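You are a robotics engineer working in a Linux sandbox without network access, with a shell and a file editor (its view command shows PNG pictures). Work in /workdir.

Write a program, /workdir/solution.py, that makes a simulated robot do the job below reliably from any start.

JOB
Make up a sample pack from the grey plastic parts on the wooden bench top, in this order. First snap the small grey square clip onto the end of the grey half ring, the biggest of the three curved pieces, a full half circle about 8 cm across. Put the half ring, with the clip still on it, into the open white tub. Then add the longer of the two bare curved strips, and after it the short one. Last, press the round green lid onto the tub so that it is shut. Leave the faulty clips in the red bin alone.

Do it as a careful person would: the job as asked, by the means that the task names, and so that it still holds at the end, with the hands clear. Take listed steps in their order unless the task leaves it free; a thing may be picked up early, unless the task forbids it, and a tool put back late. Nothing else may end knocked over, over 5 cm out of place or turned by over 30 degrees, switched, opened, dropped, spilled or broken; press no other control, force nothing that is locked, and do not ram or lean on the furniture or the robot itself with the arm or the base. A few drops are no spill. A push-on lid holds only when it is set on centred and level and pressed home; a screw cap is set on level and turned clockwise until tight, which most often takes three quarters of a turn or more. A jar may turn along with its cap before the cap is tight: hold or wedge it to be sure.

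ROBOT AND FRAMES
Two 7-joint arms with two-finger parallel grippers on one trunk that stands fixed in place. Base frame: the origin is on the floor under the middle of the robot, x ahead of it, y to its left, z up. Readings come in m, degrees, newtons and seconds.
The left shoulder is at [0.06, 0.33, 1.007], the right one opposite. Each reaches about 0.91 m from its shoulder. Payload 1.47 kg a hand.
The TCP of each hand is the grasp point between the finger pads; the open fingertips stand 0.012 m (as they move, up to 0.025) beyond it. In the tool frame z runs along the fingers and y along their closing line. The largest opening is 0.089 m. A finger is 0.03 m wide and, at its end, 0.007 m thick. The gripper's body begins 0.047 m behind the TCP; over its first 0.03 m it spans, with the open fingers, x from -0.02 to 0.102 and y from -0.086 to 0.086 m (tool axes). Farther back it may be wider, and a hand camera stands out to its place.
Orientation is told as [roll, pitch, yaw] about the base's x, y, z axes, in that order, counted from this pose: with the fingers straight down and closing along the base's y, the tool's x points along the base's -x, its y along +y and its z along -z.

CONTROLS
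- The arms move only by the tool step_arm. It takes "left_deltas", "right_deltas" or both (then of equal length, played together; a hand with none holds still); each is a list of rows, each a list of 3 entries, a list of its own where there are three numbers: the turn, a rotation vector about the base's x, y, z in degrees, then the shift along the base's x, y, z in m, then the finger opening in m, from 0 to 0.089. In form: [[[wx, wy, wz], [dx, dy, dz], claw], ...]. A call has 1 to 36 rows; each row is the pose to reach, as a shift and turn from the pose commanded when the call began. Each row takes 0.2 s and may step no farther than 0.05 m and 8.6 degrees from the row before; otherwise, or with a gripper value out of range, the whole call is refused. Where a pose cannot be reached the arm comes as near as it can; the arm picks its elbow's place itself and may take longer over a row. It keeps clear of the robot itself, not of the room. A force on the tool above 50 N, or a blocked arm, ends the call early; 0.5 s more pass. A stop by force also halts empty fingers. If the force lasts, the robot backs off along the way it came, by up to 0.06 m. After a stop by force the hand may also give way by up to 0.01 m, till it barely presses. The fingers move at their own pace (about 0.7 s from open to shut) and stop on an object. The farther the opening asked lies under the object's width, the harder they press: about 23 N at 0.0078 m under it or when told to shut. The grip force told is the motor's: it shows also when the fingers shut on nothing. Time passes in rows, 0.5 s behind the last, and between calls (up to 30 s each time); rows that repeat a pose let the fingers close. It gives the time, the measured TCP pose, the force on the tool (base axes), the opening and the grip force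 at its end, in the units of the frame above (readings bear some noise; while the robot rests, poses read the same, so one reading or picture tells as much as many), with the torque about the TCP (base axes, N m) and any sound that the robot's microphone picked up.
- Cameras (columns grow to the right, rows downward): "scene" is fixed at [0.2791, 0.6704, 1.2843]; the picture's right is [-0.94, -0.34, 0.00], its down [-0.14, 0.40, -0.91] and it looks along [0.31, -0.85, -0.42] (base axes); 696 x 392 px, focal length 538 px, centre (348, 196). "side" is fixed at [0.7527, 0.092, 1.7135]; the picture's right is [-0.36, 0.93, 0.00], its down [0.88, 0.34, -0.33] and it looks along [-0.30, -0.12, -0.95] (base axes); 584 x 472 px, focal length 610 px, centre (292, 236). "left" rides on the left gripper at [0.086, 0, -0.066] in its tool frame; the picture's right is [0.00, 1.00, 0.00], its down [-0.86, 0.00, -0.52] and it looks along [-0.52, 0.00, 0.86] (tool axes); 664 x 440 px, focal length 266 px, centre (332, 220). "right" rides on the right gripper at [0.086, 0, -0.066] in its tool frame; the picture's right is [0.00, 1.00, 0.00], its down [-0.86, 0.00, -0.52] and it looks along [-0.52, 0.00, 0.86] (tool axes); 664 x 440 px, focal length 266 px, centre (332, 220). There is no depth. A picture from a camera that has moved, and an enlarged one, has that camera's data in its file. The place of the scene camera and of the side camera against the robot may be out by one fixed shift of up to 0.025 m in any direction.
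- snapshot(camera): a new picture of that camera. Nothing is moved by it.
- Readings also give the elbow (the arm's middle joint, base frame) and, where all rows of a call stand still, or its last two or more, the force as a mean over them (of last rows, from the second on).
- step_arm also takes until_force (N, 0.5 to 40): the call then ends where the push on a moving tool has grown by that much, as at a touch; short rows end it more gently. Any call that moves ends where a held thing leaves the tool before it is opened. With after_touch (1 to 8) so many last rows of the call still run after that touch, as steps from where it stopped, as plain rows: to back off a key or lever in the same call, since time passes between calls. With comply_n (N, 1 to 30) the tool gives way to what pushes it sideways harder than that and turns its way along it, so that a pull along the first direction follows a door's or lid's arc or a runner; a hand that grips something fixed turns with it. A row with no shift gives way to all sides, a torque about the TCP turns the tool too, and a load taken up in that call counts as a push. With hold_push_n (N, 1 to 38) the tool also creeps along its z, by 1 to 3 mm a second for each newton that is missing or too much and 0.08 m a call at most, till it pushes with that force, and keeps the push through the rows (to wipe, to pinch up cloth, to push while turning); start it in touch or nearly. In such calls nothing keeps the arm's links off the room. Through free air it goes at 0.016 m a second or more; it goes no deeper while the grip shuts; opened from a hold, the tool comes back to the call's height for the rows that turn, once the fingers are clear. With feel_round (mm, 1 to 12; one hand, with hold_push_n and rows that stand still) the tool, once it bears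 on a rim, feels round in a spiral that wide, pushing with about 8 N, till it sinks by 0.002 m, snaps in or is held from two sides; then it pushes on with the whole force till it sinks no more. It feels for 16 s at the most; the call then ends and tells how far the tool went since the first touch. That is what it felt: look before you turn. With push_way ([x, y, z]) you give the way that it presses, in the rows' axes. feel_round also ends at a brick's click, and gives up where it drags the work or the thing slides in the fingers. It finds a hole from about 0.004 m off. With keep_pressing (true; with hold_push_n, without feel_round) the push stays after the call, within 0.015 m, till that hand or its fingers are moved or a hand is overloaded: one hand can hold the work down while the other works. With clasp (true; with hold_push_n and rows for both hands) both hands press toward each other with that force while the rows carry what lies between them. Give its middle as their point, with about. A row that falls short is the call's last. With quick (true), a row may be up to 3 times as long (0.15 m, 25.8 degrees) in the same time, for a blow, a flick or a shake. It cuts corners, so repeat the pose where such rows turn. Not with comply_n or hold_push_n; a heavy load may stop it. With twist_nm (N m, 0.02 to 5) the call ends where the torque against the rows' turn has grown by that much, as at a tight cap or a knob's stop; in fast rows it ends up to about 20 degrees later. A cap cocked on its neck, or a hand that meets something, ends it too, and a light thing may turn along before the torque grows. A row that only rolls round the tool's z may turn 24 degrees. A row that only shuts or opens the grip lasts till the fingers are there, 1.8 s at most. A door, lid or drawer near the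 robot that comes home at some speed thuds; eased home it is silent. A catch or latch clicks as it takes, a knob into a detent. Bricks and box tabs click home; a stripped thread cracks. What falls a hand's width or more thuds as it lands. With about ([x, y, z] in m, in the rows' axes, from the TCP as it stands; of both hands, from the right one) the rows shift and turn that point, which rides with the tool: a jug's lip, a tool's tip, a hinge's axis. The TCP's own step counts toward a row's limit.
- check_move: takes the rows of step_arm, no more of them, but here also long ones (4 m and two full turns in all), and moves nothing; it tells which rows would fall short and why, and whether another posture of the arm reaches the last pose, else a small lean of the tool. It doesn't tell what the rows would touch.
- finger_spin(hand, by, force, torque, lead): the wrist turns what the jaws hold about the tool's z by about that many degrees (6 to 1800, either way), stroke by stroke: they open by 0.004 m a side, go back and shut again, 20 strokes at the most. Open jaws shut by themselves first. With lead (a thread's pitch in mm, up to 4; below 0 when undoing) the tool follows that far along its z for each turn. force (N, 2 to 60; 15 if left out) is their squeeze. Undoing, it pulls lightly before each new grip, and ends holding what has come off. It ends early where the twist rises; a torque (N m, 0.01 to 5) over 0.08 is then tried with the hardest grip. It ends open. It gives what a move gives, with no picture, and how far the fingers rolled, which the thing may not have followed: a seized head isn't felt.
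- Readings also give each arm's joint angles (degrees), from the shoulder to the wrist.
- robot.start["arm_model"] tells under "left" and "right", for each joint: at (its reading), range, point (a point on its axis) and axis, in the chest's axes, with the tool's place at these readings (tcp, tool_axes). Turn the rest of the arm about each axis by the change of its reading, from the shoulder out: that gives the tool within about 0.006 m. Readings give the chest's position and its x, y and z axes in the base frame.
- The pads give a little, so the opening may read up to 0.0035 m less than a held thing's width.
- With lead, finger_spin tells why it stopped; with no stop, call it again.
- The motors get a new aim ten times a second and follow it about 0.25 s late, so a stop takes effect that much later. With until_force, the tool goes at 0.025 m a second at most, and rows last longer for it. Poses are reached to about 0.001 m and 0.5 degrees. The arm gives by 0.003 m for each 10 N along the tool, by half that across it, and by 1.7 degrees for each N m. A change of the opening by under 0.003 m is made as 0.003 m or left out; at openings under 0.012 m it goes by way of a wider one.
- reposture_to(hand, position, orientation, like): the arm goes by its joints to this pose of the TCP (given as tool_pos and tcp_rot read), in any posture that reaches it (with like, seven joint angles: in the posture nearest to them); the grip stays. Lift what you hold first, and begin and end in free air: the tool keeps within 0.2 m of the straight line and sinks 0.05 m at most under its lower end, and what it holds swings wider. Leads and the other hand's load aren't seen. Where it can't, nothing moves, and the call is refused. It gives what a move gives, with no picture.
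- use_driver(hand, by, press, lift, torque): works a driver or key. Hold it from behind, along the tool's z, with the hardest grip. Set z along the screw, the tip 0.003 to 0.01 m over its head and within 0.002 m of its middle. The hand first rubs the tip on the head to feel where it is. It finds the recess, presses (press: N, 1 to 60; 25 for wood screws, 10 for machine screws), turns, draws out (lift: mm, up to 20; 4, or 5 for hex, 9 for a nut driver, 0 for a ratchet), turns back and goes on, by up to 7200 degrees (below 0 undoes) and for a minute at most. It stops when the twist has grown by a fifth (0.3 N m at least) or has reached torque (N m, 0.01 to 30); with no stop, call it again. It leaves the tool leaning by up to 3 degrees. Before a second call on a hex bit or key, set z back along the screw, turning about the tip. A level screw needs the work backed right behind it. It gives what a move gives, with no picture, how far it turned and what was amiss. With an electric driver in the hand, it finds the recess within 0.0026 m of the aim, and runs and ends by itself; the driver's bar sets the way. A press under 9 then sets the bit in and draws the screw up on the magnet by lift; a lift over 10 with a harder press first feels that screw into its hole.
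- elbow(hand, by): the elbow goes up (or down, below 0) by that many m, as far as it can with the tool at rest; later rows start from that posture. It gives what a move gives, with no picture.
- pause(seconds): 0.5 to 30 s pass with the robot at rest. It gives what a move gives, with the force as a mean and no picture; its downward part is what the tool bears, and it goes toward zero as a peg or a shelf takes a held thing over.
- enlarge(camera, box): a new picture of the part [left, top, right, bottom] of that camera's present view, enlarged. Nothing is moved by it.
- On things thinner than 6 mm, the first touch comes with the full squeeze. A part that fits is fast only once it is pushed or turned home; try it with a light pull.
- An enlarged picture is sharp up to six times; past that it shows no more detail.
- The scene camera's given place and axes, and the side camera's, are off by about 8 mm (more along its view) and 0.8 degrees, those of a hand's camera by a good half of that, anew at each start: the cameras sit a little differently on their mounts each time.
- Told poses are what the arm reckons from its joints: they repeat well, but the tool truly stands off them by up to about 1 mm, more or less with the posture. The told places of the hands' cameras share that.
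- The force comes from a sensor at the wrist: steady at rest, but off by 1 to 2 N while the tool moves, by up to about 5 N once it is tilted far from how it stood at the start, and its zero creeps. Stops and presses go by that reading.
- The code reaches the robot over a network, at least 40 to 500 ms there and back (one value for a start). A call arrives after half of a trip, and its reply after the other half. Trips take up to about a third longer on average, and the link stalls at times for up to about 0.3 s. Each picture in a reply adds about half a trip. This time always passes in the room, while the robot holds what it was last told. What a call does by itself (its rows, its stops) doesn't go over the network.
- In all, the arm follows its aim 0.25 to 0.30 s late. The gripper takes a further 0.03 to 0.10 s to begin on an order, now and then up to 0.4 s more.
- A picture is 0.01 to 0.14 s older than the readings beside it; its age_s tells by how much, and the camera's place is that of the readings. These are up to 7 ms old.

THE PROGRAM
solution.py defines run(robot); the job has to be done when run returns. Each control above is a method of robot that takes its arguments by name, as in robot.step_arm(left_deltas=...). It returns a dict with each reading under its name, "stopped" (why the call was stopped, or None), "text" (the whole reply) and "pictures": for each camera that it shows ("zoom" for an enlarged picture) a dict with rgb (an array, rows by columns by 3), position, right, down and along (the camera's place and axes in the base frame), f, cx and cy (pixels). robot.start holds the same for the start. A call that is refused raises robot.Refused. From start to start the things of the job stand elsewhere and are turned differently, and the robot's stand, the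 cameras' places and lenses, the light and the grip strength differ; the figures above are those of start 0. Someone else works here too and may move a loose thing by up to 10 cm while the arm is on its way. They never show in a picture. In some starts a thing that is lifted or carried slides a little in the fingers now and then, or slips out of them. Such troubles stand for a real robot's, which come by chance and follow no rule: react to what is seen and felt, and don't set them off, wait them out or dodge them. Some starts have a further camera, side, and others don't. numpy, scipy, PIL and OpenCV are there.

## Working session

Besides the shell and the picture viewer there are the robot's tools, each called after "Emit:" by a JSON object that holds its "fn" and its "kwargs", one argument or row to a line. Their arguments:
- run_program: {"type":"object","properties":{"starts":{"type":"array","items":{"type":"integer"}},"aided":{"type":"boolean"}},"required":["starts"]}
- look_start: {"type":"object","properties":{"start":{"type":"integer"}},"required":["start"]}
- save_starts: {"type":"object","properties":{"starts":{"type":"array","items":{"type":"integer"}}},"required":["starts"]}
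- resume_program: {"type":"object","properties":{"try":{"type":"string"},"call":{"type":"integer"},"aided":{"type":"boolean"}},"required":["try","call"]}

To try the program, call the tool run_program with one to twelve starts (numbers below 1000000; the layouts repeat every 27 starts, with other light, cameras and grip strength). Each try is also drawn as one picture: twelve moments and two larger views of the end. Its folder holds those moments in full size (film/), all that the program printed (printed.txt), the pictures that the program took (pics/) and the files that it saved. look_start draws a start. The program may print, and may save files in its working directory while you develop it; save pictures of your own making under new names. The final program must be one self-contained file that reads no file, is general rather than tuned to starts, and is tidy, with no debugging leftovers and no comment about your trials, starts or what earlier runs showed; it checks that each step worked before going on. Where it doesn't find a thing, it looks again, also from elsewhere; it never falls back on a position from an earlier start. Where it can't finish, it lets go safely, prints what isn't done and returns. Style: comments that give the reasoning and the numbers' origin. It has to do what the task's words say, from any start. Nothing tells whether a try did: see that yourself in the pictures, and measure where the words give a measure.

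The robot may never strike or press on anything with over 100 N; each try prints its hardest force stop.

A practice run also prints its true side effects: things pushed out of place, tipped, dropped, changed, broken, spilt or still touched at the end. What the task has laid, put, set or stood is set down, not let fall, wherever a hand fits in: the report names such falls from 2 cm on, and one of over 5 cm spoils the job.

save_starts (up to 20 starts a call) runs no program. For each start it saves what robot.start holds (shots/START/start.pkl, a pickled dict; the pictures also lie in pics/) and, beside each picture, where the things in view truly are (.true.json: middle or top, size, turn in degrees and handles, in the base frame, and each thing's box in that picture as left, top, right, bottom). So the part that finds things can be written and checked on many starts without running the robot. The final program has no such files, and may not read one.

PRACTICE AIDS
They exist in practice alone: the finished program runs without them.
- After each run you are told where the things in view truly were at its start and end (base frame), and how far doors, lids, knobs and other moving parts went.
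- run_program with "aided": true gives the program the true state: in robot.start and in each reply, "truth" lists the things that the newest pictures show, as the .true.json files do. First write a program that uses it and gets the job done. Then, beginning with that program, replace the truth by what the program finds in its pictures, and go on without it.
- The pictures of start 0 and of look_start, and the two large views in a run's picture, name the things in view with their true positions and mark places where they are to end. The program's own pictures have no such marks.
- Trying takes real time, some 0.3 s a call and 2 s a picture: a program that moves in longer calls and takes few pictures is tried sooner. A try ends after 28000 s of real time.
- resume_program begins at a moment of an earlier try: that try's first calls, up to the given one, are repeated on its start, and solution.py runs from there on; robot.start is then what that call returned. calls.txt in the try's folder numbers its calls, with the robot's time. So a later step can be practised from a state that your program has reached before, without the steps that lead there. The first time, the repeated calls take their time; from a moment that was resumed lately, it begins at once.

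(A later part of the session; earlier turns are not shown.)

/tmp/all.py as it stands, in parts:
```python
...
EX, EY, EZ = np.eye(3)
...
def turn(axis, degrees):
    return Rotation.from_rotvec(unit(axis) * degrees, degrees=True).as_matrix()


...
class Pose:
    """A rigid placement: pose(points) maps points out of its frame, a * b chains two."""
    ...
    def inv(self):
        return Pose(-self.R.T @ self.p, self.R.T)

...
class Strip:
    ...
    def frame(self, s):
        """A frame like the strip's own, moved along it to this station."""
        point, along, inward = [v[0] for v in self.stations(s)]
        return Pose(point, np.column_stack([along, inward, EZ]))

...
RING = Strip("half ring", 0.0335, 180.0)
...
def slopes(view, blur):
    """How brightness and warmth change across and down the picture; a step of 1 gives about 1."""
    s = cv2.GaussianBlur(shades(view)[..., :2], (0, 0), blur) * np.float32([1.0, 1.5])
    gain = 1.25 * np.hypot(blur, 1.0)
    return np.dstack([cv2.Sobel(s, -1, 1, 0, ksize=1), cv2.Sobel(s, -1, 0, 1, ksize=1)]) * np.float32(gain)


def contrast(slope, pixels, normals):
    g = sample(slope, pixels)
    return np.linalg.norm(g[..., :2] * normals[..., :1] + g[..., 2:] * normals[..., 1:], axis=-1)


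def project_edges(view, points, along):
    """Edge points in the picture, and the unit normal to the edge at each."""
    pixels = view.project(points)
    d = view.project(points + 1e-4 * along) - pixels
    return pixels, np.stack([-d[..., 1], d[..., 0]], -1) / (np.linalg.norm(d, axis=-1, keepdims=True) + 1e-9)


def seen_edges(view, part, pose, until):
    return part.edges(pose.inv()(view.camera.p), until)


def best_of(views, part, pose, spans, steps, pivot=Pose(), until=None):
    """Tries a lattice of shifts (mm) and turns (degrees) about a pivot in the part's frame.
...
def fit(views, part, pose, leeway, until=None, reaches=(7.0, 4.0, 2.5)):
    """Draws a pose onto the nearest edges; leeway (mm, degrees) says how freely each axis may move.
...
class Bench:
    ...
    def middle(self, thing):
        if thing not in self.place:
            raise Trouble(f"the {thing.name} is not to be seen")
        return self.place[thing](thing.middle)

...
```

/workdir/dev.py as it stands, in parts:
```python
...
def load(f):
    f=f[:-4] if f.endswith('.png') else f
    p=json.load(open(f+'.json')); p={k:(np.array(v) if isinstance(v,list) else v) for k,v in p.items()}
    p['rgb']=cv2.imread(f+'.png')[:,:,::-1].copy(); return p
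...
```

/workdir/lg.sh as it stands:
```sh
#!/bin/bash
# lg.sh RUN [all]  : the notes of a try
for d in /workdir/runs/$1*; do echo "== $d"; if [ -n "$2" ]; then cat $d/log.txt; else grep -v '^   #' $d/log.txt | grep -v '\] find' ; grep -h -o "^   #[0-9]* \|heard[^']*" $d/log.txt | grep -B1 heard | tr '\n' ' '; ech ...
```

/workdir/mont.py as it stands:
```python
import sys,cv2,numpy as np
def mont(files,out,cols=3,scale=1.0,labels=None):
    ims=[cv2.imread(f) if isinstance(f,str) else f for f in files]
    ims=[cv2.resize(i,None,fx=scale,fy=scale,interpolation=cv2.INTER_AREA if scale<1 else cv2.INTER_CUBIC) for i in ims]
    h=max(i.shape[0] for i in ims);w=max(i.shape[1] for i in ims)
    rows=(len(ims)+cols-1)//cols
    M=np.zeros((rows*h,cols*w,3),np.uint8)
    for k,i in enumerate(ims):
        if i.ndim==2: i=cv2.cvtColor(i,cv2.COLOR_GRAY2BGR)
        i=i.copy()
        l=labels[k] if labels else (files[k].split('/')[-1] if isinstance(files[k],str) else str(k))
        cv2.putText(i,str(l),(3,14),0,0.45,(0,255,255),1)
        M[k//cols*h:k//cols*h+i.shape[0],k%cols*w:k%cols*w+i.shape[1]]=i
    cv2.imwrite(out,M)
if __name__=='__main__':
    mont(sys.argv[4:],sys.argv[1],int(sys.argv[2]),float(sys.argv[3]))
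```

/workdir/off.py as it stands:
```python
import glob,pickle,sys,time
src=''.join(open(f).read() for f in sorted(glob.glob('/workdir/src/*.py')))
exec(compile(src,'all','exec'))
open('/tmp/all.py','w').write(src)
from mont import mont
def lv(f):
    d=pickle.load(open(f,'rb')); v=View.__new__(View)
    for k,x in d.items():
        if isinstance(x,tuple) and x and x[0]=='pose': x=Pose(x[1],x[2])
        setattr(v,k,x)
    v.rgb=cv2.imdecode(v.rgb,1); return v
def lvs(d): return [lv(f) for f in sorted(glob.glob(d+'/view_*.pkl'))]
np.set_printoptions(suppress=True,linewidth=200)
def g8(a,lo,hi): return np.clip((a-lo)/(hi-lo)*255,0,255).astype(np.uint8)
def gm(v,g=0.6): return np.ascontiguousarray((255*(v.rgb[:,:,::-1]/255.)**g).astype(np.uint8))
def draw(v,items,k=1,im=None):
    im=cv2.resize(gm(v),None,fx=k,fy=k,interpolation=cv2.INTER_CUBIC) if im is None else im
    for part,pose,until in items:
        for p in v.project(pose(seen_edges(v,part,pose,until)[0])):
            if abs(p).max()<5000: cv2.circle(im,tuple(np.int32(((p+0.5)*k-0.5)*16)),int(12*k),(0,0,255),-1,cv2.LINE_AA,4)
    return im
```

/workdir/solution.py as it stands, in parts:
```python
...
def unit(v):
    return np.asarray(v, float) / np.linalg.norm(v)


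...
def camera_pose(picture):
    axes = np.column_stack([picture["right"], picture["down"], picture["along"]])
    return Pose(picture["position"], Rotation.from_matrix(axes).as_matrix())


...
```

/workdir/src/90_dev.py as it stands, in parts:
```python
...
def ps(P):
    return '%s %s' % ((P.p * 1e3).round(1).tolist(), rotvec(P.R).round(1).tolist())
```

```bash
cd /workdir && ./lg.sh 017; tail -22 runs/017_start1/log.txt | cut -c1-220
```

```text
== /workdir/runs/017_start1
[16] touch 0.825 [np.float64(0.8199), np.float64(0.82)]
[32] calib 1265 0.2083 [-2.7, -1.8, 4.5, 0.0, -0.0, -0.1, 1.2, -2.6, -1.4, -0.2, -0.1, 0.2]
[32] tub -0.2862 0.0134 [0.539 0.156 0.82 ]
[39] tub -0.2593 0.0134 [0.539 0.156 0.82 ]
[39] carry right 0.0288 [ 0.728 -0.138  0.82 ] 0.0224
[56] ring twins [0.89, 0.85]
[56] bring_near half ring left 0.0184 0.02
[70] ring twins [0.97, 0.87]
[80] clip 1.0 0.14954562 0.425 [-0.0064  0.0759  0.1836]
[84] clip 1.0 0.45738694 0.4377 [ 0.071  -0.0022  0.184 ]
[88] clip 0.9787 0.43380648 0.3993 [ 7.160e-02 -1.000e-04  1.008e-01]
[95] junction 0.0242 [550.0, 0.0, 905.0] [-43.1, 15.7, -37.9]
[99] in hand half ring 0.9773 [-0.7, 0.1, -1.7] [-1.4, 0.2, -0.1]
[103] in hand clip 1.0 [-0.8, -0.2, -0.3] [0.0, 0.6, 0.1]
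[109] tail 0.7679 [0.6, 0.6, 1.8] [0.1, -0.1, -0.0]
[112]   at [-3.   0.1  0.1] [0. 0. 0.]
[113]   at [2.6 0.1 0.1] [-0.3 -0.  -0.3]
[115]   at [ 9.4  0.2 -1.3] [-2.1 -0.2  2.9]
[116]   at [10.6  0.4 -1.4] [-1.2 -0.7  0.6]
[117]   at [11.3  0.3 -1. ] [-7.7 -0.1 -0.5]
[118]   at [12.   0.5 -0.6] [-10.3   0.7  -0.5]
[124]   at [11.7  0.3 -1. ] [-0.9 -0.2  0.8]
[125]   at [12.1 -0.1 -0.8] [ 0.5 -0.1  0.2]
[131] in hand half ring 0.8182 [-1.3, 0.1, -1.6] [1.8, -0.1, 0.1]
[131] deep [-0.8, 18.9, 45.6] [0.0, 179.4, 14.1] 0.0192
[138] short by [ 0.0009 -0.0001 -0.0049]
[149] TROUBLE the tub does not stay in one place
   #118  heard: snap 
[125]   at [12.1 -0.1 -0.8] [ 0.5 -0.1  0.2]
   #127 t226 step_  r [0.5529, -0.0236, 0.9209] [44.0, -0.1, -39.7] F[0.3, 0.3, 0.1] op0.0256/0 q[127, -77, -87, 126, -101, 44, -56]  
   #128 t227 step_  r [0.5309, -0.0497, 0.9567] [44.1, -0.1, -39.8] F[0.2, 0.2, -0.3] op0.0256/0 q[120, -75, -81, 131, -94, 46, -58]  
   #129 t230 step_  r [0.42, -0.4203, 1.0395] [0.2, 0.0, -90.0] F[0.0, 0.7, -0.6] op0.0256/0 q[78, -65, -54, 121, -49, 103, -57]  
[131] in hand half ring 0.8182 [-1.3, 0.1, -1.6] [1.8, -0.1, 0.1]
[131] deep [-0.8, 18.9, 45.6] [0.0, 179.4, 14.1] 0.0192
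   #132 t233 step_  l [0.5486, 0.0294, 0.9734] [38.0, 25.5, 111.2] F[-0.2, 0.4, 0.1] op0.0056/27 q[20, 33, -6, 77, 42, 93, -70]  
   #133 t235 step_  l [0.521, 0.1518, 0.9486] [8.8, 0.2, 99.8] F[-0.6, 0.3, 0.0] op0.0056/27 q[31, 11, -13, 104, 7, 71, -64]  
[135] find tub 0.7874 [539.3, 158.9, 820.0] [0.0, -0.0, 0.0]
   #136 t237 step_  l [0.52, 0.1551, 0.9475] [9.3, 0.1, 100.4] F[-0.3, 0.4, 0.3] op0.0056/27 q[31, 11, -13, 104, 7, 72, -64]  
   #137 t241 step_ {'until_force': 3.0} l [0.5209, 0.1548, 0.8718] [8.8, -0.3, 99.8] F[-0.5, 0.2, 0.4] op0.0056/27 q[30, 16, -12, 111, 8, 60, -66]  
   #138 t244 step_ {'until_force': 2.0} l [0.5217, 0.1547, 0.8607] [9.0, 0.2, 99.8] F[0.4, 0.3, 0.0] op0.0056/27 q[30, 17, -12, 111, 9, 59, -67] STOP stopped in row 9 (left hand): the force on the tool changed by as much
[138] short by [ 0.0009 -0.0001 -0.0049]
   #139 t245 step_  l [0.5218, 0.1547, 0.8617] [9.0, 0.2, 99.8] F[-0.3, 0.4, 3.1] op0.0100/0 q[30, 17, -12, 111, 9, 59, -67]  
   #140 t246 step_  l [0.5207, 0.1551, 0.9408] [8.9, 0.1, 99.8] F[-0.1, 0.5, 0.3] op0.0100/0 q[29, 11, -11, 105, 7, 70, -65]  
   #141 t249 step_  l [0.4931, 0.1836, 0.9438] [-6.1, 13.6, 134.6] F[-0.3, 0.4, 0.1] op0.0103/0 q[29, -10, -10, 136, -2, 38, -24]  
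[143] find tub 0.5939 [516.1, 227.2, 819.9] [0.0, 0.0, -0.0]
   #144 t252 step_  l [0.4655, 0.2428, 0.9439] [-4.8, 14.4, 149.4] F[-0.4, 0.7, 0.4] op0.0103/0 q[23, -19, -10, 145, -5, 39, -13]  
[146] find tub 0.5879 [477.2, 286.9, 819.9] [0.0, 0.0, 0.0]
   #147 t255 step_  l [0.4257, 0.3, 0.9437] [-6.5, 13.5, 149.1] F[-0.6, 0.6, 0.1] op0.0103/0 q[19, -30, -14, 152, -11, 42, -16]  
[149] find tub 0.4413 [580.3, 448.5, 820.0] [-0.0, -0.0, 0.0]
[149] TROUBLE the tub does not stay in one place
```

View /workdir/runs/017_start1/film.png

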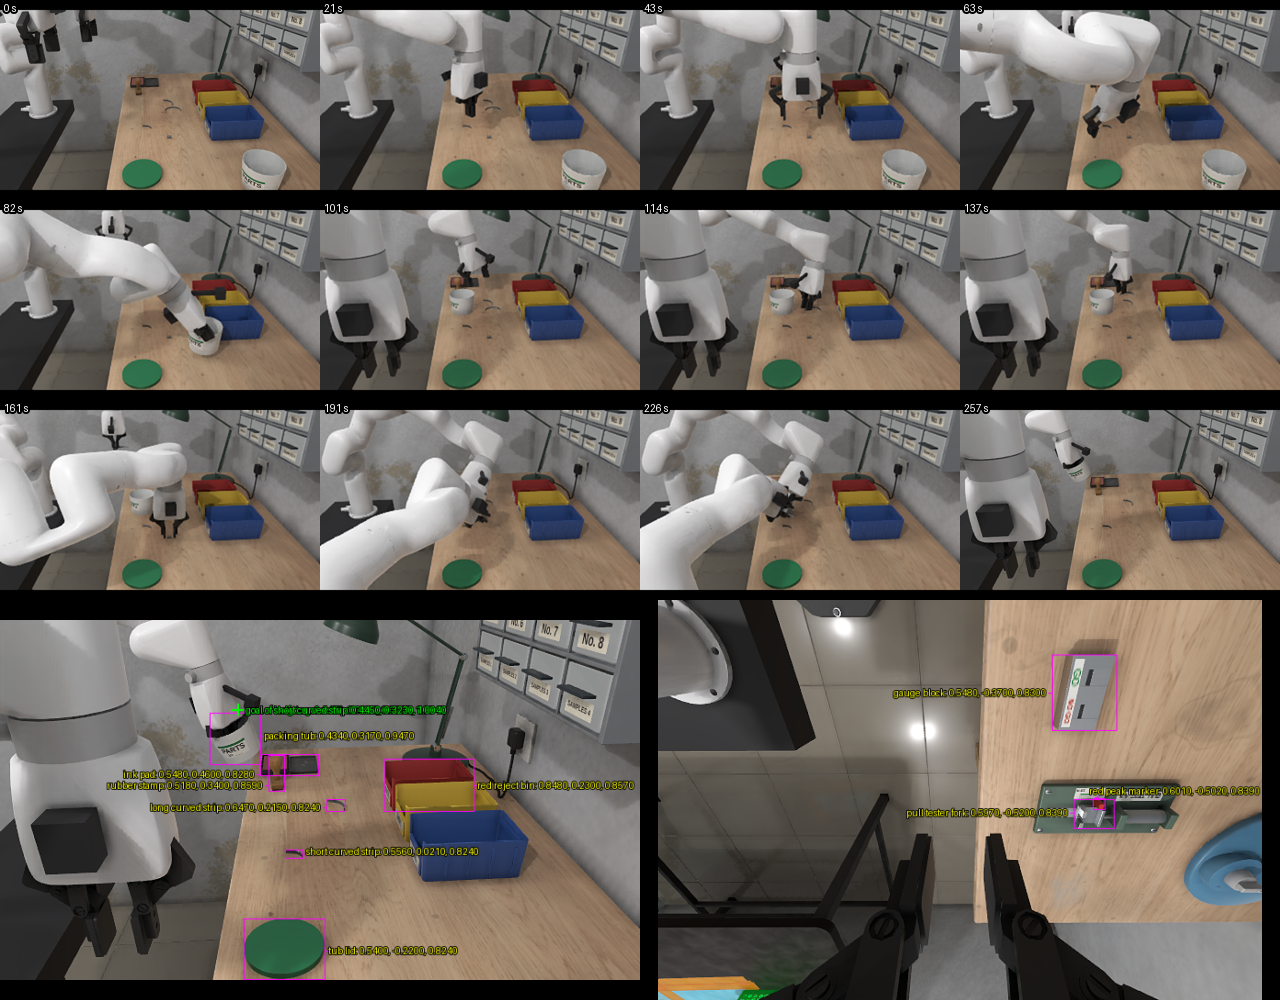

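```bash
cd /workdir && grep '^   #' runs/017_start1/log.txt | sed -e 's/ F\[[^]]*\]//g' -e 's/STOP.*/STOP/' | awk 'NR>14 && NR<82' | cut -c4-170; grep -l . runs/009*/printed.txt runs/010*/printed.txt | head; ls runs/009_start1
```

```text
#29 t52 step_  l [0.5605, 0.2, 0.9699] [-0.3, 25.0, 49.8] op0.0888/0 q[36, 24, -38, 90, 33, 89, -138] | r [0.5595, -0.1997, 0.9699] [0.3, 24.9, -50.0] op0.0888/0 q[135
#33 t63 step_  l [0.4205, 0.4201, 1.0399] [0.2, -0.2, 90.1] op0.0888/0 q[32, -27, -37, 125, -17, 78, -88]  
#34 t67 step_  r [0.7925, -0.2952, 0.9448] [6.5, 13.1, -149.1] op0.0888/0 q[162, -51, -141, 57, -32, 65, -14]  
#37 t70 step_  r [0.7986, -0.2016, 0.9458] [2.7, 30.1, -164.5] op0.0888/0 q[161, -44, -139, 77, -41, 39, 17]  
#40 t73 step_  r [0.863, -0.2339, 0.9453] [-6.0, 34.8, 171.6] op0.0295/0 q[165, -56, -139, 58, -50, 42, 36]  
#41 t75 step_ {'until_force': 5.0} r [0.8631, -0.2347, 0.9146] [-6.6, 34.8, 171.3] op0.0295/0 q[165, -58, -139, 60, -52, 39, 38]  
#42 t76 step_ {'until_force': 3.0} r [0.863, -0.2344, 0.9056] [-6.6, 34.8, 170.8] op0.0295/0 q[165, -59, -140, 61, -53, 38, 39]  
#43 t78 step_  r [0.863, -0.2345, 0.9054] [-6.6, 34.8, 170.8] op0.0065/27 q[165, -59, -140, 61, -53, 38, 39]  
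#44 t79 step_  r [0.8633, -0.2346, 0.9276] [-6.5, 34.8, 171.4] op0.0065/28 q[165, -58, -138, 59, -52, 40, 37]  
#45 t82 step_  r [0.7156, -0.1849, 0.9264] [-6.6, 34.9, 171.0] op0.0065/27 q[153, -31, -135, 104, -60, 27, 62]  
#46 t86 step_  r [0.527, 0.1087, 0.9285] [-6.4, 34.8, 171.5] op0.0065/27 q[175, -44, -108, 101, -83, 66, 102]  
#47 t87 step_ {'until_force': 3.0} r [0.5272, 0.1084, 0.9126] [-6.3, 34.9, 170.9] op0.0065/28 q[175, -47, -107, 102, -86, 67, 104]  
#48 t89 step_ {'until_force': 2.5} r [0.5277, 0.1092, 0.9058] [-6.4, 34.9, 171.4] op0.0065/27 q[175, -47, -108, 102, -87, 66, 104] STOP
#49 t90 step_  r [0.5276, 0.1092, 0.9058] [-6.4, 34.9, 171.4] op0.0300/0 q[175, -47, -108, 102, -87, 66, 104]  
#50 t92 step_  r [0.5279, 0.1087, 0.9458] [-6.4, 34.9, 171.4] op0.0300/0 q[173, -45, -104, 100, -83, 68, 100]  
#51 t96 step_  r [0.4736, -0.1551, 0.993] [35.2, -2.0, -84.8] op0.0300/0 q[103, -57, -58, 142, -81, 70, -15]  
#52 t98 step_  r [0.4197, -0.42, 1.0399] [0.3, 0.0, -89.9] op0.0300/0 q[82, -69, -53, 120, -52, 107, -54]  
#53 t101 step_  l [0.607, 0.1852, 0.9453] [-7.3, 13.1, 134.1] op0.0888/0 q[40, 10, -27, 113, 7, 42, -35]  
#57 t108 step_  l [0.6415, 0.1583, 0.9437] [-0.4, 14.8, 40.0] op0.0204/0 q[18, 36, -10, 68, 18, 84, -133]  
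#58 t112 step_ {'until_force': 5.0} l [0.6405, 0.1575, 0.857] [-0.1, 15.2, 39.6] op0.0204/0 q[19, 40, -11, 76, 19, 74, -137]  
#59 t114 step_ {'until_force': 3.0} l [0.6419, 0.1577, 0.8489] [0.0, 14.9, 39.6] op0.0204/0 q[19, 41, -11, 76, 19, 73, -137] STOP
#60 t115 step_  l [0.6418, 0.1578, 0.8494] [0.0, 15.0, 39.6] op0.0032/25 q[19, 41, -11, 76, 19, 73, -137]  
#61 t117 step_  l [0.6414, 0.158, 0.9423] [0.2, 15.1, 39.7] op0.0032/25 q[18, 37, -10, 67, 17, 85, -133]  
#62 t118 step_  l [0.6289, 0.3162, 0.9432] [0.1, 15.1, 39.8] op0.0032/24 q[8, 31, -15, 77, 16, 85, -149]  
#63 t122 step_ {'until_force': 3.0} l [0.6305, 0.3149, 0.8572] [-0.1, 14.8, 39.8] op0.0032/24 q[8, 35, -13, 85, 17, 73, -151]  ['the left wrist leant on something, up 
#64 t124 step_ {'until_force': 2.5} l [0.6305, 0.3151, 0.8495] [-0.2, 14.8, 39.8] op0.0032/25 q[8, 36, -13, 85, 17, 72, -151] STOP
#65 t126 step_  l [0.6305, 0.3152, 0.8495] [-0.2, 14.8, 39.8] op0.0199/0 q[8, 36, -13, 85, 17, 72, -151]  
#66 t128 step_  l [0.6304, 0.315, 0.9438] [-0.1, 14.9, 39.8] op0.0199/0 q[7, 31, -13, 77, 15, 84, -148]  
#67 t129 step_  l [0.6271, 0.3098, 0.9401] [0.1, 0.1, 54.1] op0.0888/0 q[16, 20, -17, 95, 6, 64, -128]  
#71 t133 step_  l [0.6263, 0.3102, 0.9404] [-0.1, -0.1, 52.1] op0.0196/0 q[16, 20, -16, 96, 6, 64, -130]  
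#72 t137 step_ {'until_force': 5.0} l [0.6262, 0.3104, 0.8551] [-0.1, 0.0, 52.1] op0.0196/0 q[17, 26, -17, 102, 9, 52, -132]  
#73 t140 step_ {'until_force': 3.0} l [0.6268, 0.31, 0.8459] [-0.1, 0.0, 51.6] op0.0196/0 q[16, 27, -16, 102, 9, 51, -132] STOP
#74 t141 step_  l [0.6267, 0.3099, 0.8459] [-0.1, 0.0, 51.6] op0.0056/27 q[16, 27, -16, 102, 9, 51, -132]  
#75 t142 step_  l [0.6268, 0.3109, 0.941] [0.1, 0.1, 51.7] op0.0056/27 q[16, 20, -17, 95, 6, 65, -130]  
#76 t145 step_  l [0.4194, 0.4198, 1.0388] [0.0, 0.0, 90.0] op0.0056/27 q[10, -22, -20, 126, -8, 75, -96]  
#77 t148 step_  r [0.6181, -0.0469, 0.9401] [0.3, 0.0, 179.9] op0.0260/0 q[167, -50, -114, 74, -45, 82, 50]  
#81 t153 step_  r [0.6304, -0.058, 0.9411] [-0.1, 0.0, -90.2] op0.0260/0 q[164, -58, -102, 70, -56, 89, -37]  
#85 t156 step_  r [0.6303, -0.0579, 0.9405] [-0.1, 0.0, -89.8] op0.0260/0 q[164, -58, -102, 70, -56, 89, -38]  
#86 t160 step_ {'until_force': 5.0} r [0.6293, -0.058, 0.8567] [-0.1, 0.0, -89.8] op0.0260/0 q[162, -64, -106, 78, -61, 80, -35]  
#89 t164 step_  r [0.6298, -0.0576, 0.9401] [-0.1, 0.0, -89.8] op0.0260/0 q[164, -59, -102, 71, -56, 89, -38]  
#90 t165 step_  r [0.6307, -0.0582, 0.9402] [0.0, 0.0, -90.3] op0.0260/0 q[164, -59, -102, 70, -56, 89, -37]  
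#91 t169 step_ {'until_force': 5.0} r [0.6302, -0.0579, 0.8546] [-0.1, -0.1, -89.8] op0.0260/0 q[162, -64, -106, 78, -61, 80, -35]  
#92 t171 step_ {'until_force': 3.0} r [0.6298, -0.0581, 0.8448] [0.4, -0.1, -90.3] op0.0260/1 q[162, -64, -106, 79, -62, 79, -34] STOP
#93 t173 step_  r [0.6298, -0.058, 0.8449] [0.4, -0.1, -90.3] op0.0144/28 q[162, -64, -106, 79, -62, 79, -34]  
#94 t174 step_  r [0.6296, -0.0585, 0.9406] [0.3, -0.1, -90.3] op0.0144/28 q[164, -58, -102, 71, -57, 89, -37]  
#95 t178 step_  r [0.421, -0.4194, 1.0391] [-0.1, 0.2, -89.8] op0.0144/28 q[79, -65, -55, 120, -49, 103, -57]  
#96 t181 step_  l [0.5501, 0.0285, 0.9715] [38.1, 26.2, 111.1] op0.0056/27 q[18, 33, -4, 76, 42, 92, -71]  
#97 t184 step_ {'until_force': 5.0} l [0.5476, 0.0287, 0.9136] [38.0, 25.7, 111.4] op0.0056/27 q[21, 36, -7, 82, 43, 86, -75]  
#100 t189 step_  r [0.606, -0.0706, 0.9421] [43.7, -0.4, -40.5] op0.0144/28 q[125, -79, -85, 119, -93, 46, -68]  
#101 t190 step_ {'until_force': 5.0} r [0.6064, -0.0711, 0.9211] [43.8, -0.3, -40.1] op0.0144/28 q[125, -80, -88, 119, -95, 44, -68]  
#104 t194 step_  r [0.6053, -0.0713, 0.9197] [44.1, 0.5, -40.1] op0.0144/28 q[124, -80, -88, 119, -95, 44, -68]  
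#107 t196 step_  r [0.566, -0.038, 0.9204] [43.7, 0.2, -39.7] op0.0144/28 q[126, -78, -87, 124, -99, 45, -60]  
#110 t200 step_  r [0.5631, -0.0334, 0.9217] [44.4, 0.1, -40.2] op0.0144/28 q[126, -78, -87, 125, -101, 45, -58]  
#111 t201 step_  r [0.5635, -0.0336, 0.9218] [43.7, 0.2, -39.7] op0.0144/28 q[127, -78, -87, 124, -99, 45, -59]  
#113 t204 step_ {'until_force': 3.0} r [0.559, -0.0302, 0.9217] [44.0, -0.2, -39.7] op0.0144/28 q[127, -78, -87, 125, -100, 45, -58]  
#114 t206 step_  r [0.5599, -0.0292, 0.9202] [44.1, -0.1, -39.7] op0.0144/28 q[127, -78, -87, 125, -100, 45, -58]  
#115 t208 step_ {'until_force': 6.0} r [0.5544, -0.0242, 0.9199] [44.1, -0.1, -39.8] op0.0144/28 q[127, -77, -87, 125, -101, 45, -56]  
#116 t209 step_  r [0.553, -0.0249, 0.9207] [44.0, -0.1, -39.8] op0.0144/28 q[127, -77, -87, 126, -101, 45, -56]  
#117 t212 step_ {'hold_push_n': 8, 'push_way': [-0.768, 0.641, 0.001]} r [0.5508, -0.0222, 0.92] [43.9, -0.5, -40.4] op0.0144/28 q[127, -77, -87, 126, -102, 45, -54]  
#118 t214 step_ {'hold_push_n': 11, 'push_way': [-0.768, 0.641, 0.001]} r [0.5492, -0.0211, 0.9199] [43.9, -0.6, -40.7] op0.0144/28 q[128, -76, -87, 126, -102, 45, -53
#120 t217 step_  r [0.5508, -0.0226, 0.92] [44.0, -0.3, -40.1] op0.0144/28 q[127, -77, -87, 126, -102, 45, -55]  
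#122 t219 step_  r [0.5522, -0.0233, 0.9212] [44.0, -0.2, -39.9] op0.0144/28 q[127, -77, -87, 126, -101, 45, -56]  
#124 t221 step_  r [0.5527, -0.0231, 0.9205] [44.1, -0.1, -39.7] op0.0144/28 q[127, -77, -87, 126, -101, 44, -56]  
#125 t223 step_ {'until_force': 2.5} r [0.553, -0.0238, 0.9209] [44.0, -0.1, -39.7] op0.0144/28 q[127, -77, -87, 126, -101, 44, -56] STOP
#127 t226 step_  r [0.5529, -0.0236, 0.9209] [44.0, -0.1, -39.7] op0.0256/0 q[127, -77, -87, 126, -101, 44, -56]  
#128 t227 step_  r [0.5309, -0.0497, 0.9567] [44.1, -0.1, -39.8] op0.0256/0 q[120, -75, -81, 131, -94, 46, -58]  
#129 t230 step_  r [0.42, -0.4203, 1.0395] [0.2, 0.0, -90.0] op0.0256/0 q[78, -65, -54, 121, -49, 103, -57]  
runs/009_start1/printed.txt
runs/009_start10/printed.txt
runs/010_start1/printed.txt
calls.txt
film
film.png
pics
printed.txt
solution.py
view_002.pkl
view_003.pkl
view_005.pkl
view_006.pkl
view_008.pkl
view_009.pkl
view_011.pkl
view_012.pkl
view_014.pkl
view_015.pkl
```

```bash
cd /workdir && grep -h "leant" runs/017_start1/log.txt | cut -c170-400; python - <<'E'
import json,glob
T={}
for s in (0,1,5,7,12,15,16,21,25):
    for f in glob.glob(f'shots/{s}/pics/*.true.json'):
        for t in json.load(open(f))['things']: T.setdefault(t['name'],t)
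for n,t in T.items(): print(n,t['centre'],t['size'],t.get('foot_top_z'))
from mont import mont
import cv2
mont([cv2.imread(f'shots/{s}/pics/000_{c}.png') for s,c in ((15,'left'),(8,'left'),(1,'scene'),(24,'scene'),(1,'right'),(24,'side'))],'v/a.png',3,0.9)
E
```

```text
nt on something, up to 8 N']
half ring [0.662, 0.145, 0.824] [0.007, 0.068, 0.047] [0.82, 0.827]
packing tub [0.648, 0.041, 0.858] [0.1, 0.098, 0.075] [0.82, 0.895]
long curved strip [0.647, 0.215, 0.824] [0.007, 0.039, 0.047] [0.82, 0.827]
short curved strip [0.556, 0.021, 0.824] [0.007, 0.014, 0.033] [0.82, 0.827]
tub lid [0.54, -0.22, 0.824] [0.11, 0.11, 0.009] [0.82, 0.829]
gauge block [0.548, -0.37, 0.83] [0.07, 0.04, 0.02] [0.82, 0.84]
grey clip [0.63, -0.047, 0.822] [0.014, 0.004, 0.014] [0.82, 0.824]
rubber stamp [0.518, 0.34, 0.859] [0.062, 0.032, 0.078] [0.82, 0.898]Traceback (most recent call last):
  File "<stdin>", line 6, in <module>
KeyError: 'size'
```

View /workdir/v/a.png

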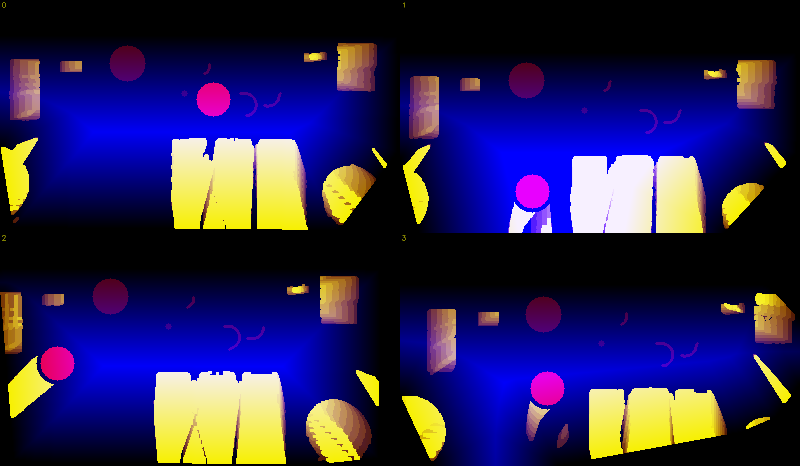

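```bash
cd /workdir && python - <<'E'
from mont import mont
import cv2
mont([cv2.imread(f'shots/{s}/pics/000_{c}.png') for s,c in ((15,'left'),(1,'scene'),(12,'scene'),(24,'scene'),(1,'side'),(24,'side'))],'v/a.png',3,0.85)
E
```

```text
(no output)
```

View /workdir/v/a.png

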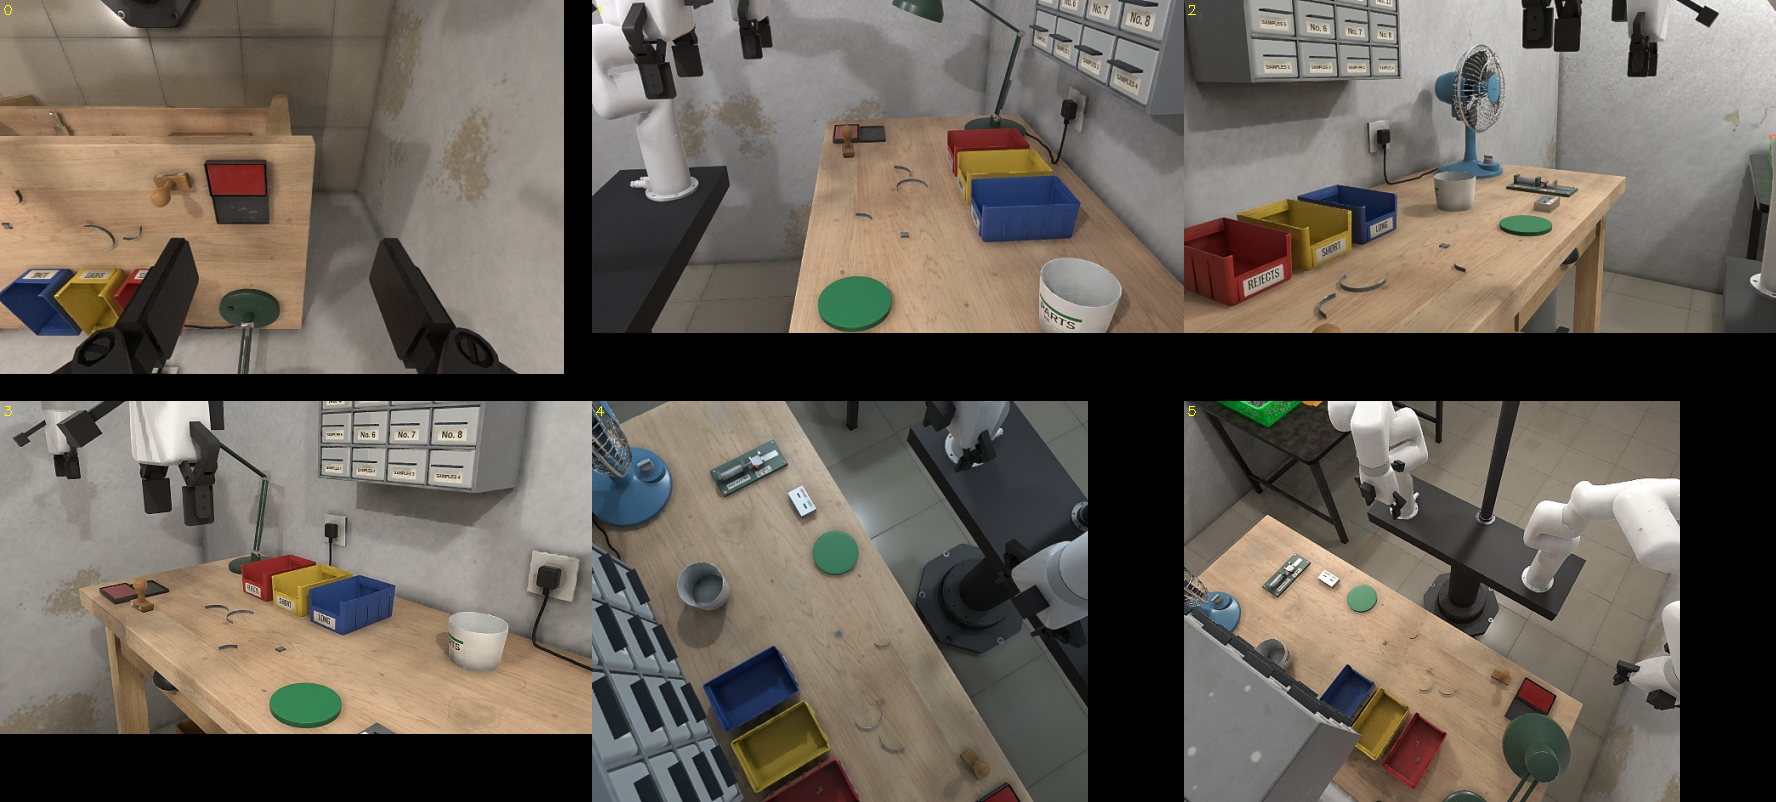

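```bash
cd /workdir && python - <<'E'
from off import *
def ray(s,c,u,v,d=(0,0,0)):
    p=pickle.load(open(f'shots/{s}/start.pkl','rb'))['pictures'][c]; C=camera_pose(p)
    return C.p-d, unit(C.R@[(u-p['cx'])/p['f'],(v-p['cy'])/p['f'],1]), p['f']
def tri(R):
    A=sum(np.eye(3)-np.outer(d,d) for _,d,_ in R); b=sum((np.eye(3)-np.outer(d,d))@p for p,d,_ in R); x=np.linalg.solve(A,b)
    return x,[(np.linalg.norm(np.cross(x-p,d)).round(3),(np.linalg.norm(x-p)/f).round(5)) for p,d,f in R]
print('shade',tri([ray(1,'scene',383,15),ray(24,'side',414,406,(0,0.05,0))]))
print('fan',tri([ray(12,'scene',(1488-1184)/.85,88/.85),ray(1,'side',(600-592)/.85,(440-401)/.85)]))
E
grep -n "" runs/010_start1/printed.txt | tail -5 | cut -c1-200; grep -n "tub\|Tub" runs/009_start1/solution.py runs/010_start1/solution.py runs/008_start1/solution.py | head
```

```text
shade (array([0.70501012, 0.45661106, 1.13412873]), [(np.float64(0.003), np.float64(0.00232)), (np.float64(0.003), np.float64(0.00205))])
fan (array([ 0.81819853, -0.55558076,  1.07234909]), [(np.float64(0.027), np.float64(0.00248)), (np.float64(0.027), np.float64(0.00192))])
21: [-0.0049  0.7083 -0.7059]] -20.4378 -162.2862
22:   #21 t26 repos {'hand': 'left', 'position': [0.5293075431341385, 0.11175304014070211, 0.9400667650126927], 'orientation': [38.65179473455007, 24.34041143506292, 152.75574216751627], 'like': [5.45
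23:   #22 t28 repos {'hand': 'right', 'position': [0.6180000000000001, -0.04679378605318069, 0.947500892834367], 'orientation': [45.10061087046618, -0.28284188677852423, -0.1414232589234298], 'like': 
24:   #23 t30 step_  l [0.5294, 0.0523, 0.9101] [38.7, 24.5, 152.9] F[-0.4, 0.4, 0.4] op0.0053/27 q[-25, 17, 46, 121, 48, 41, -53] | r [0.6177, 0.0133, 0.9169] [45.4, -0.3, -0.2] F[0.1, 0.0, -0.1] op0
25:   #26 t32 step_  r [0.5812, 0.013, 0.9166] [45.4, -0.3, -0.2] F[0.2, 0.1, 0.7] op0.0144/28 q[-34, 48, 68, 108, -2, 31, -159]  
runs/008_start1/solution.py:55:    tub=np.array([0.842,-0.281,0.895])
runs/008_start1/solution.py:58:    g=tub+rz(-8)@np.array([0,0.0475,0])-R[:,2]*0.012
runs/008_start1/solution.py:66:    off=g-tub
```

```bash
cd /workdir && python - <<'E'
from off import *
V={v.n:v for v in lvs('runs/017_start1')}
ims=[]
for n,P in ((56,Pose([0.629,0.1322,0.8237],turn(EZ,-87))),(70,Pose([0.618,0.289,0.8237],turn(EZ,-90)))):
    view=V[n]; middle=RING.frame(RING.halfway)
    for tw in (P,P*middle*Pose(R=turn(EY,180))*middle.inv()):
        tw=best_of([view],RING,tw,(4,4,0,0,0,9),(.5,.5,1,1,1,1),middle)
        Q,s=fit([view],RING,tw,[3,3,.5,2,2,3])
        pts,al=seen_edges(view,RING,Q,None)
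        c=contrast(slopes(view,0.7),*project_edges(view,Q(pts),al@Q.R.T))
        print(n,ps(Q),round(s,2),np.tanh(c/0.25).mean())
        ims.append(draw(view,[(RING,Q,None)],2)[120:760,250:1050])
mont(ims,'v/a.png',2,0.8)
E
```

```text
56 [629.6, 132.7, 823.3] [-0.0, 0.8, -87.9] 0.87 0.9180535298366412
56 [693.6, 147.0, 823.8] [150.7, -98.1, -7.2] 0.84 0.8649199347915304
70 [617.8, 291.1, 823.6] [0.1, 0.2, -90.1] 0.97 0.9315031980163038
70 [682.4, 303.4, 823.4] [-148.6, 100.8, 0.5] 0.87 0.8682741805156777
```

View /workdir/v/a.png

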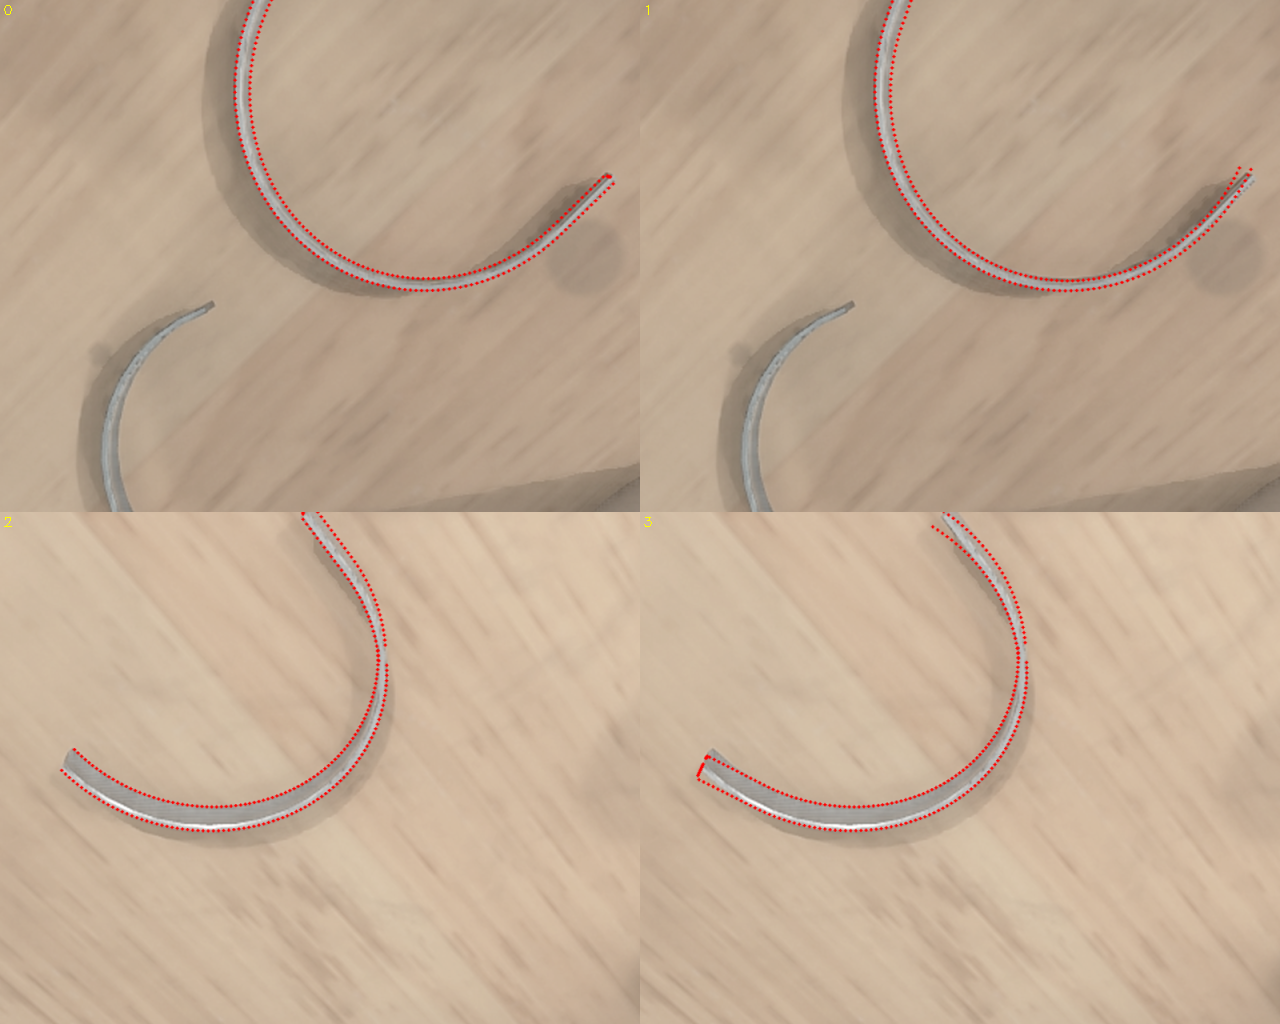

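```bash
cd /workdir && grep '^   #' runs/017_start1/log.txt | head -14 | sed -e 's/ F\[[^]]*\]//g' -e 's/STOP.*/STOP/' -e 's/op[0-9./]*//g' | grep ' r ' | sed 's/l \[.*| //' | cut -c4-150; for s in 0 2 6 9 17 24; do grep -c . runs/016_start$s/calls.txt; done | head -1
```

```text
#1 t1 step_  r [0.4503, -0.1696, 1.1267] [0.0, 0.0, 0.0]  q[71, -14, -41, 101, -9, 89, -149]  
#11 t21 step_  r [0.569, -0.0962, 0.9601] [-0.1, -0.1, -44.9]  q[63, 23, -46, 94, 18, 69, -122]  
#12 t25 step_ {'until_force': 4.0} r [0.5688, -0.096, 0.885] [-0.2, -0.1, -44.9]  q[60, 28, -42, 101, 21, 58, -124]  
#13 t30 step_ {'until_force': 3.0} r [0.5689, -0.0961, 0.8452] [0.0, 0.1, -45.1]  q[60, 31, -41, 103, 25, 54, -126] STOP
#15 t33 step_  r [0.569, -0.0959, 0.9902] [0.1, 0.0, -45.1]  q[62, 22, -46, 91, 16, 73, -121]  
#16 t35 step_  r [0.4492, -0.1696, 1.1269] [0.4, -0.2, 0.3]  q[69, -14, -39, 101, -8, 88, -150]  
#17 t37 step_  r [0.601, -0.2002, 0.9898] [-0.3, 0.0, -15.5]  q[55, 23, -50, 92, 18, 73, -163]  
#21 t41 step_  r [0.6006, -0.15, 0.9705] [-0.1, 0.0, -90.1]  q[65, 32, -62, 90, 29, 75, -90]  
#25 t46 step_  r [0.5504, -0.2007, 0.9807] [0.0, 25.4, -165.0]  q[116, 31, -107, 130, 49, 42, -34]  
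36
```

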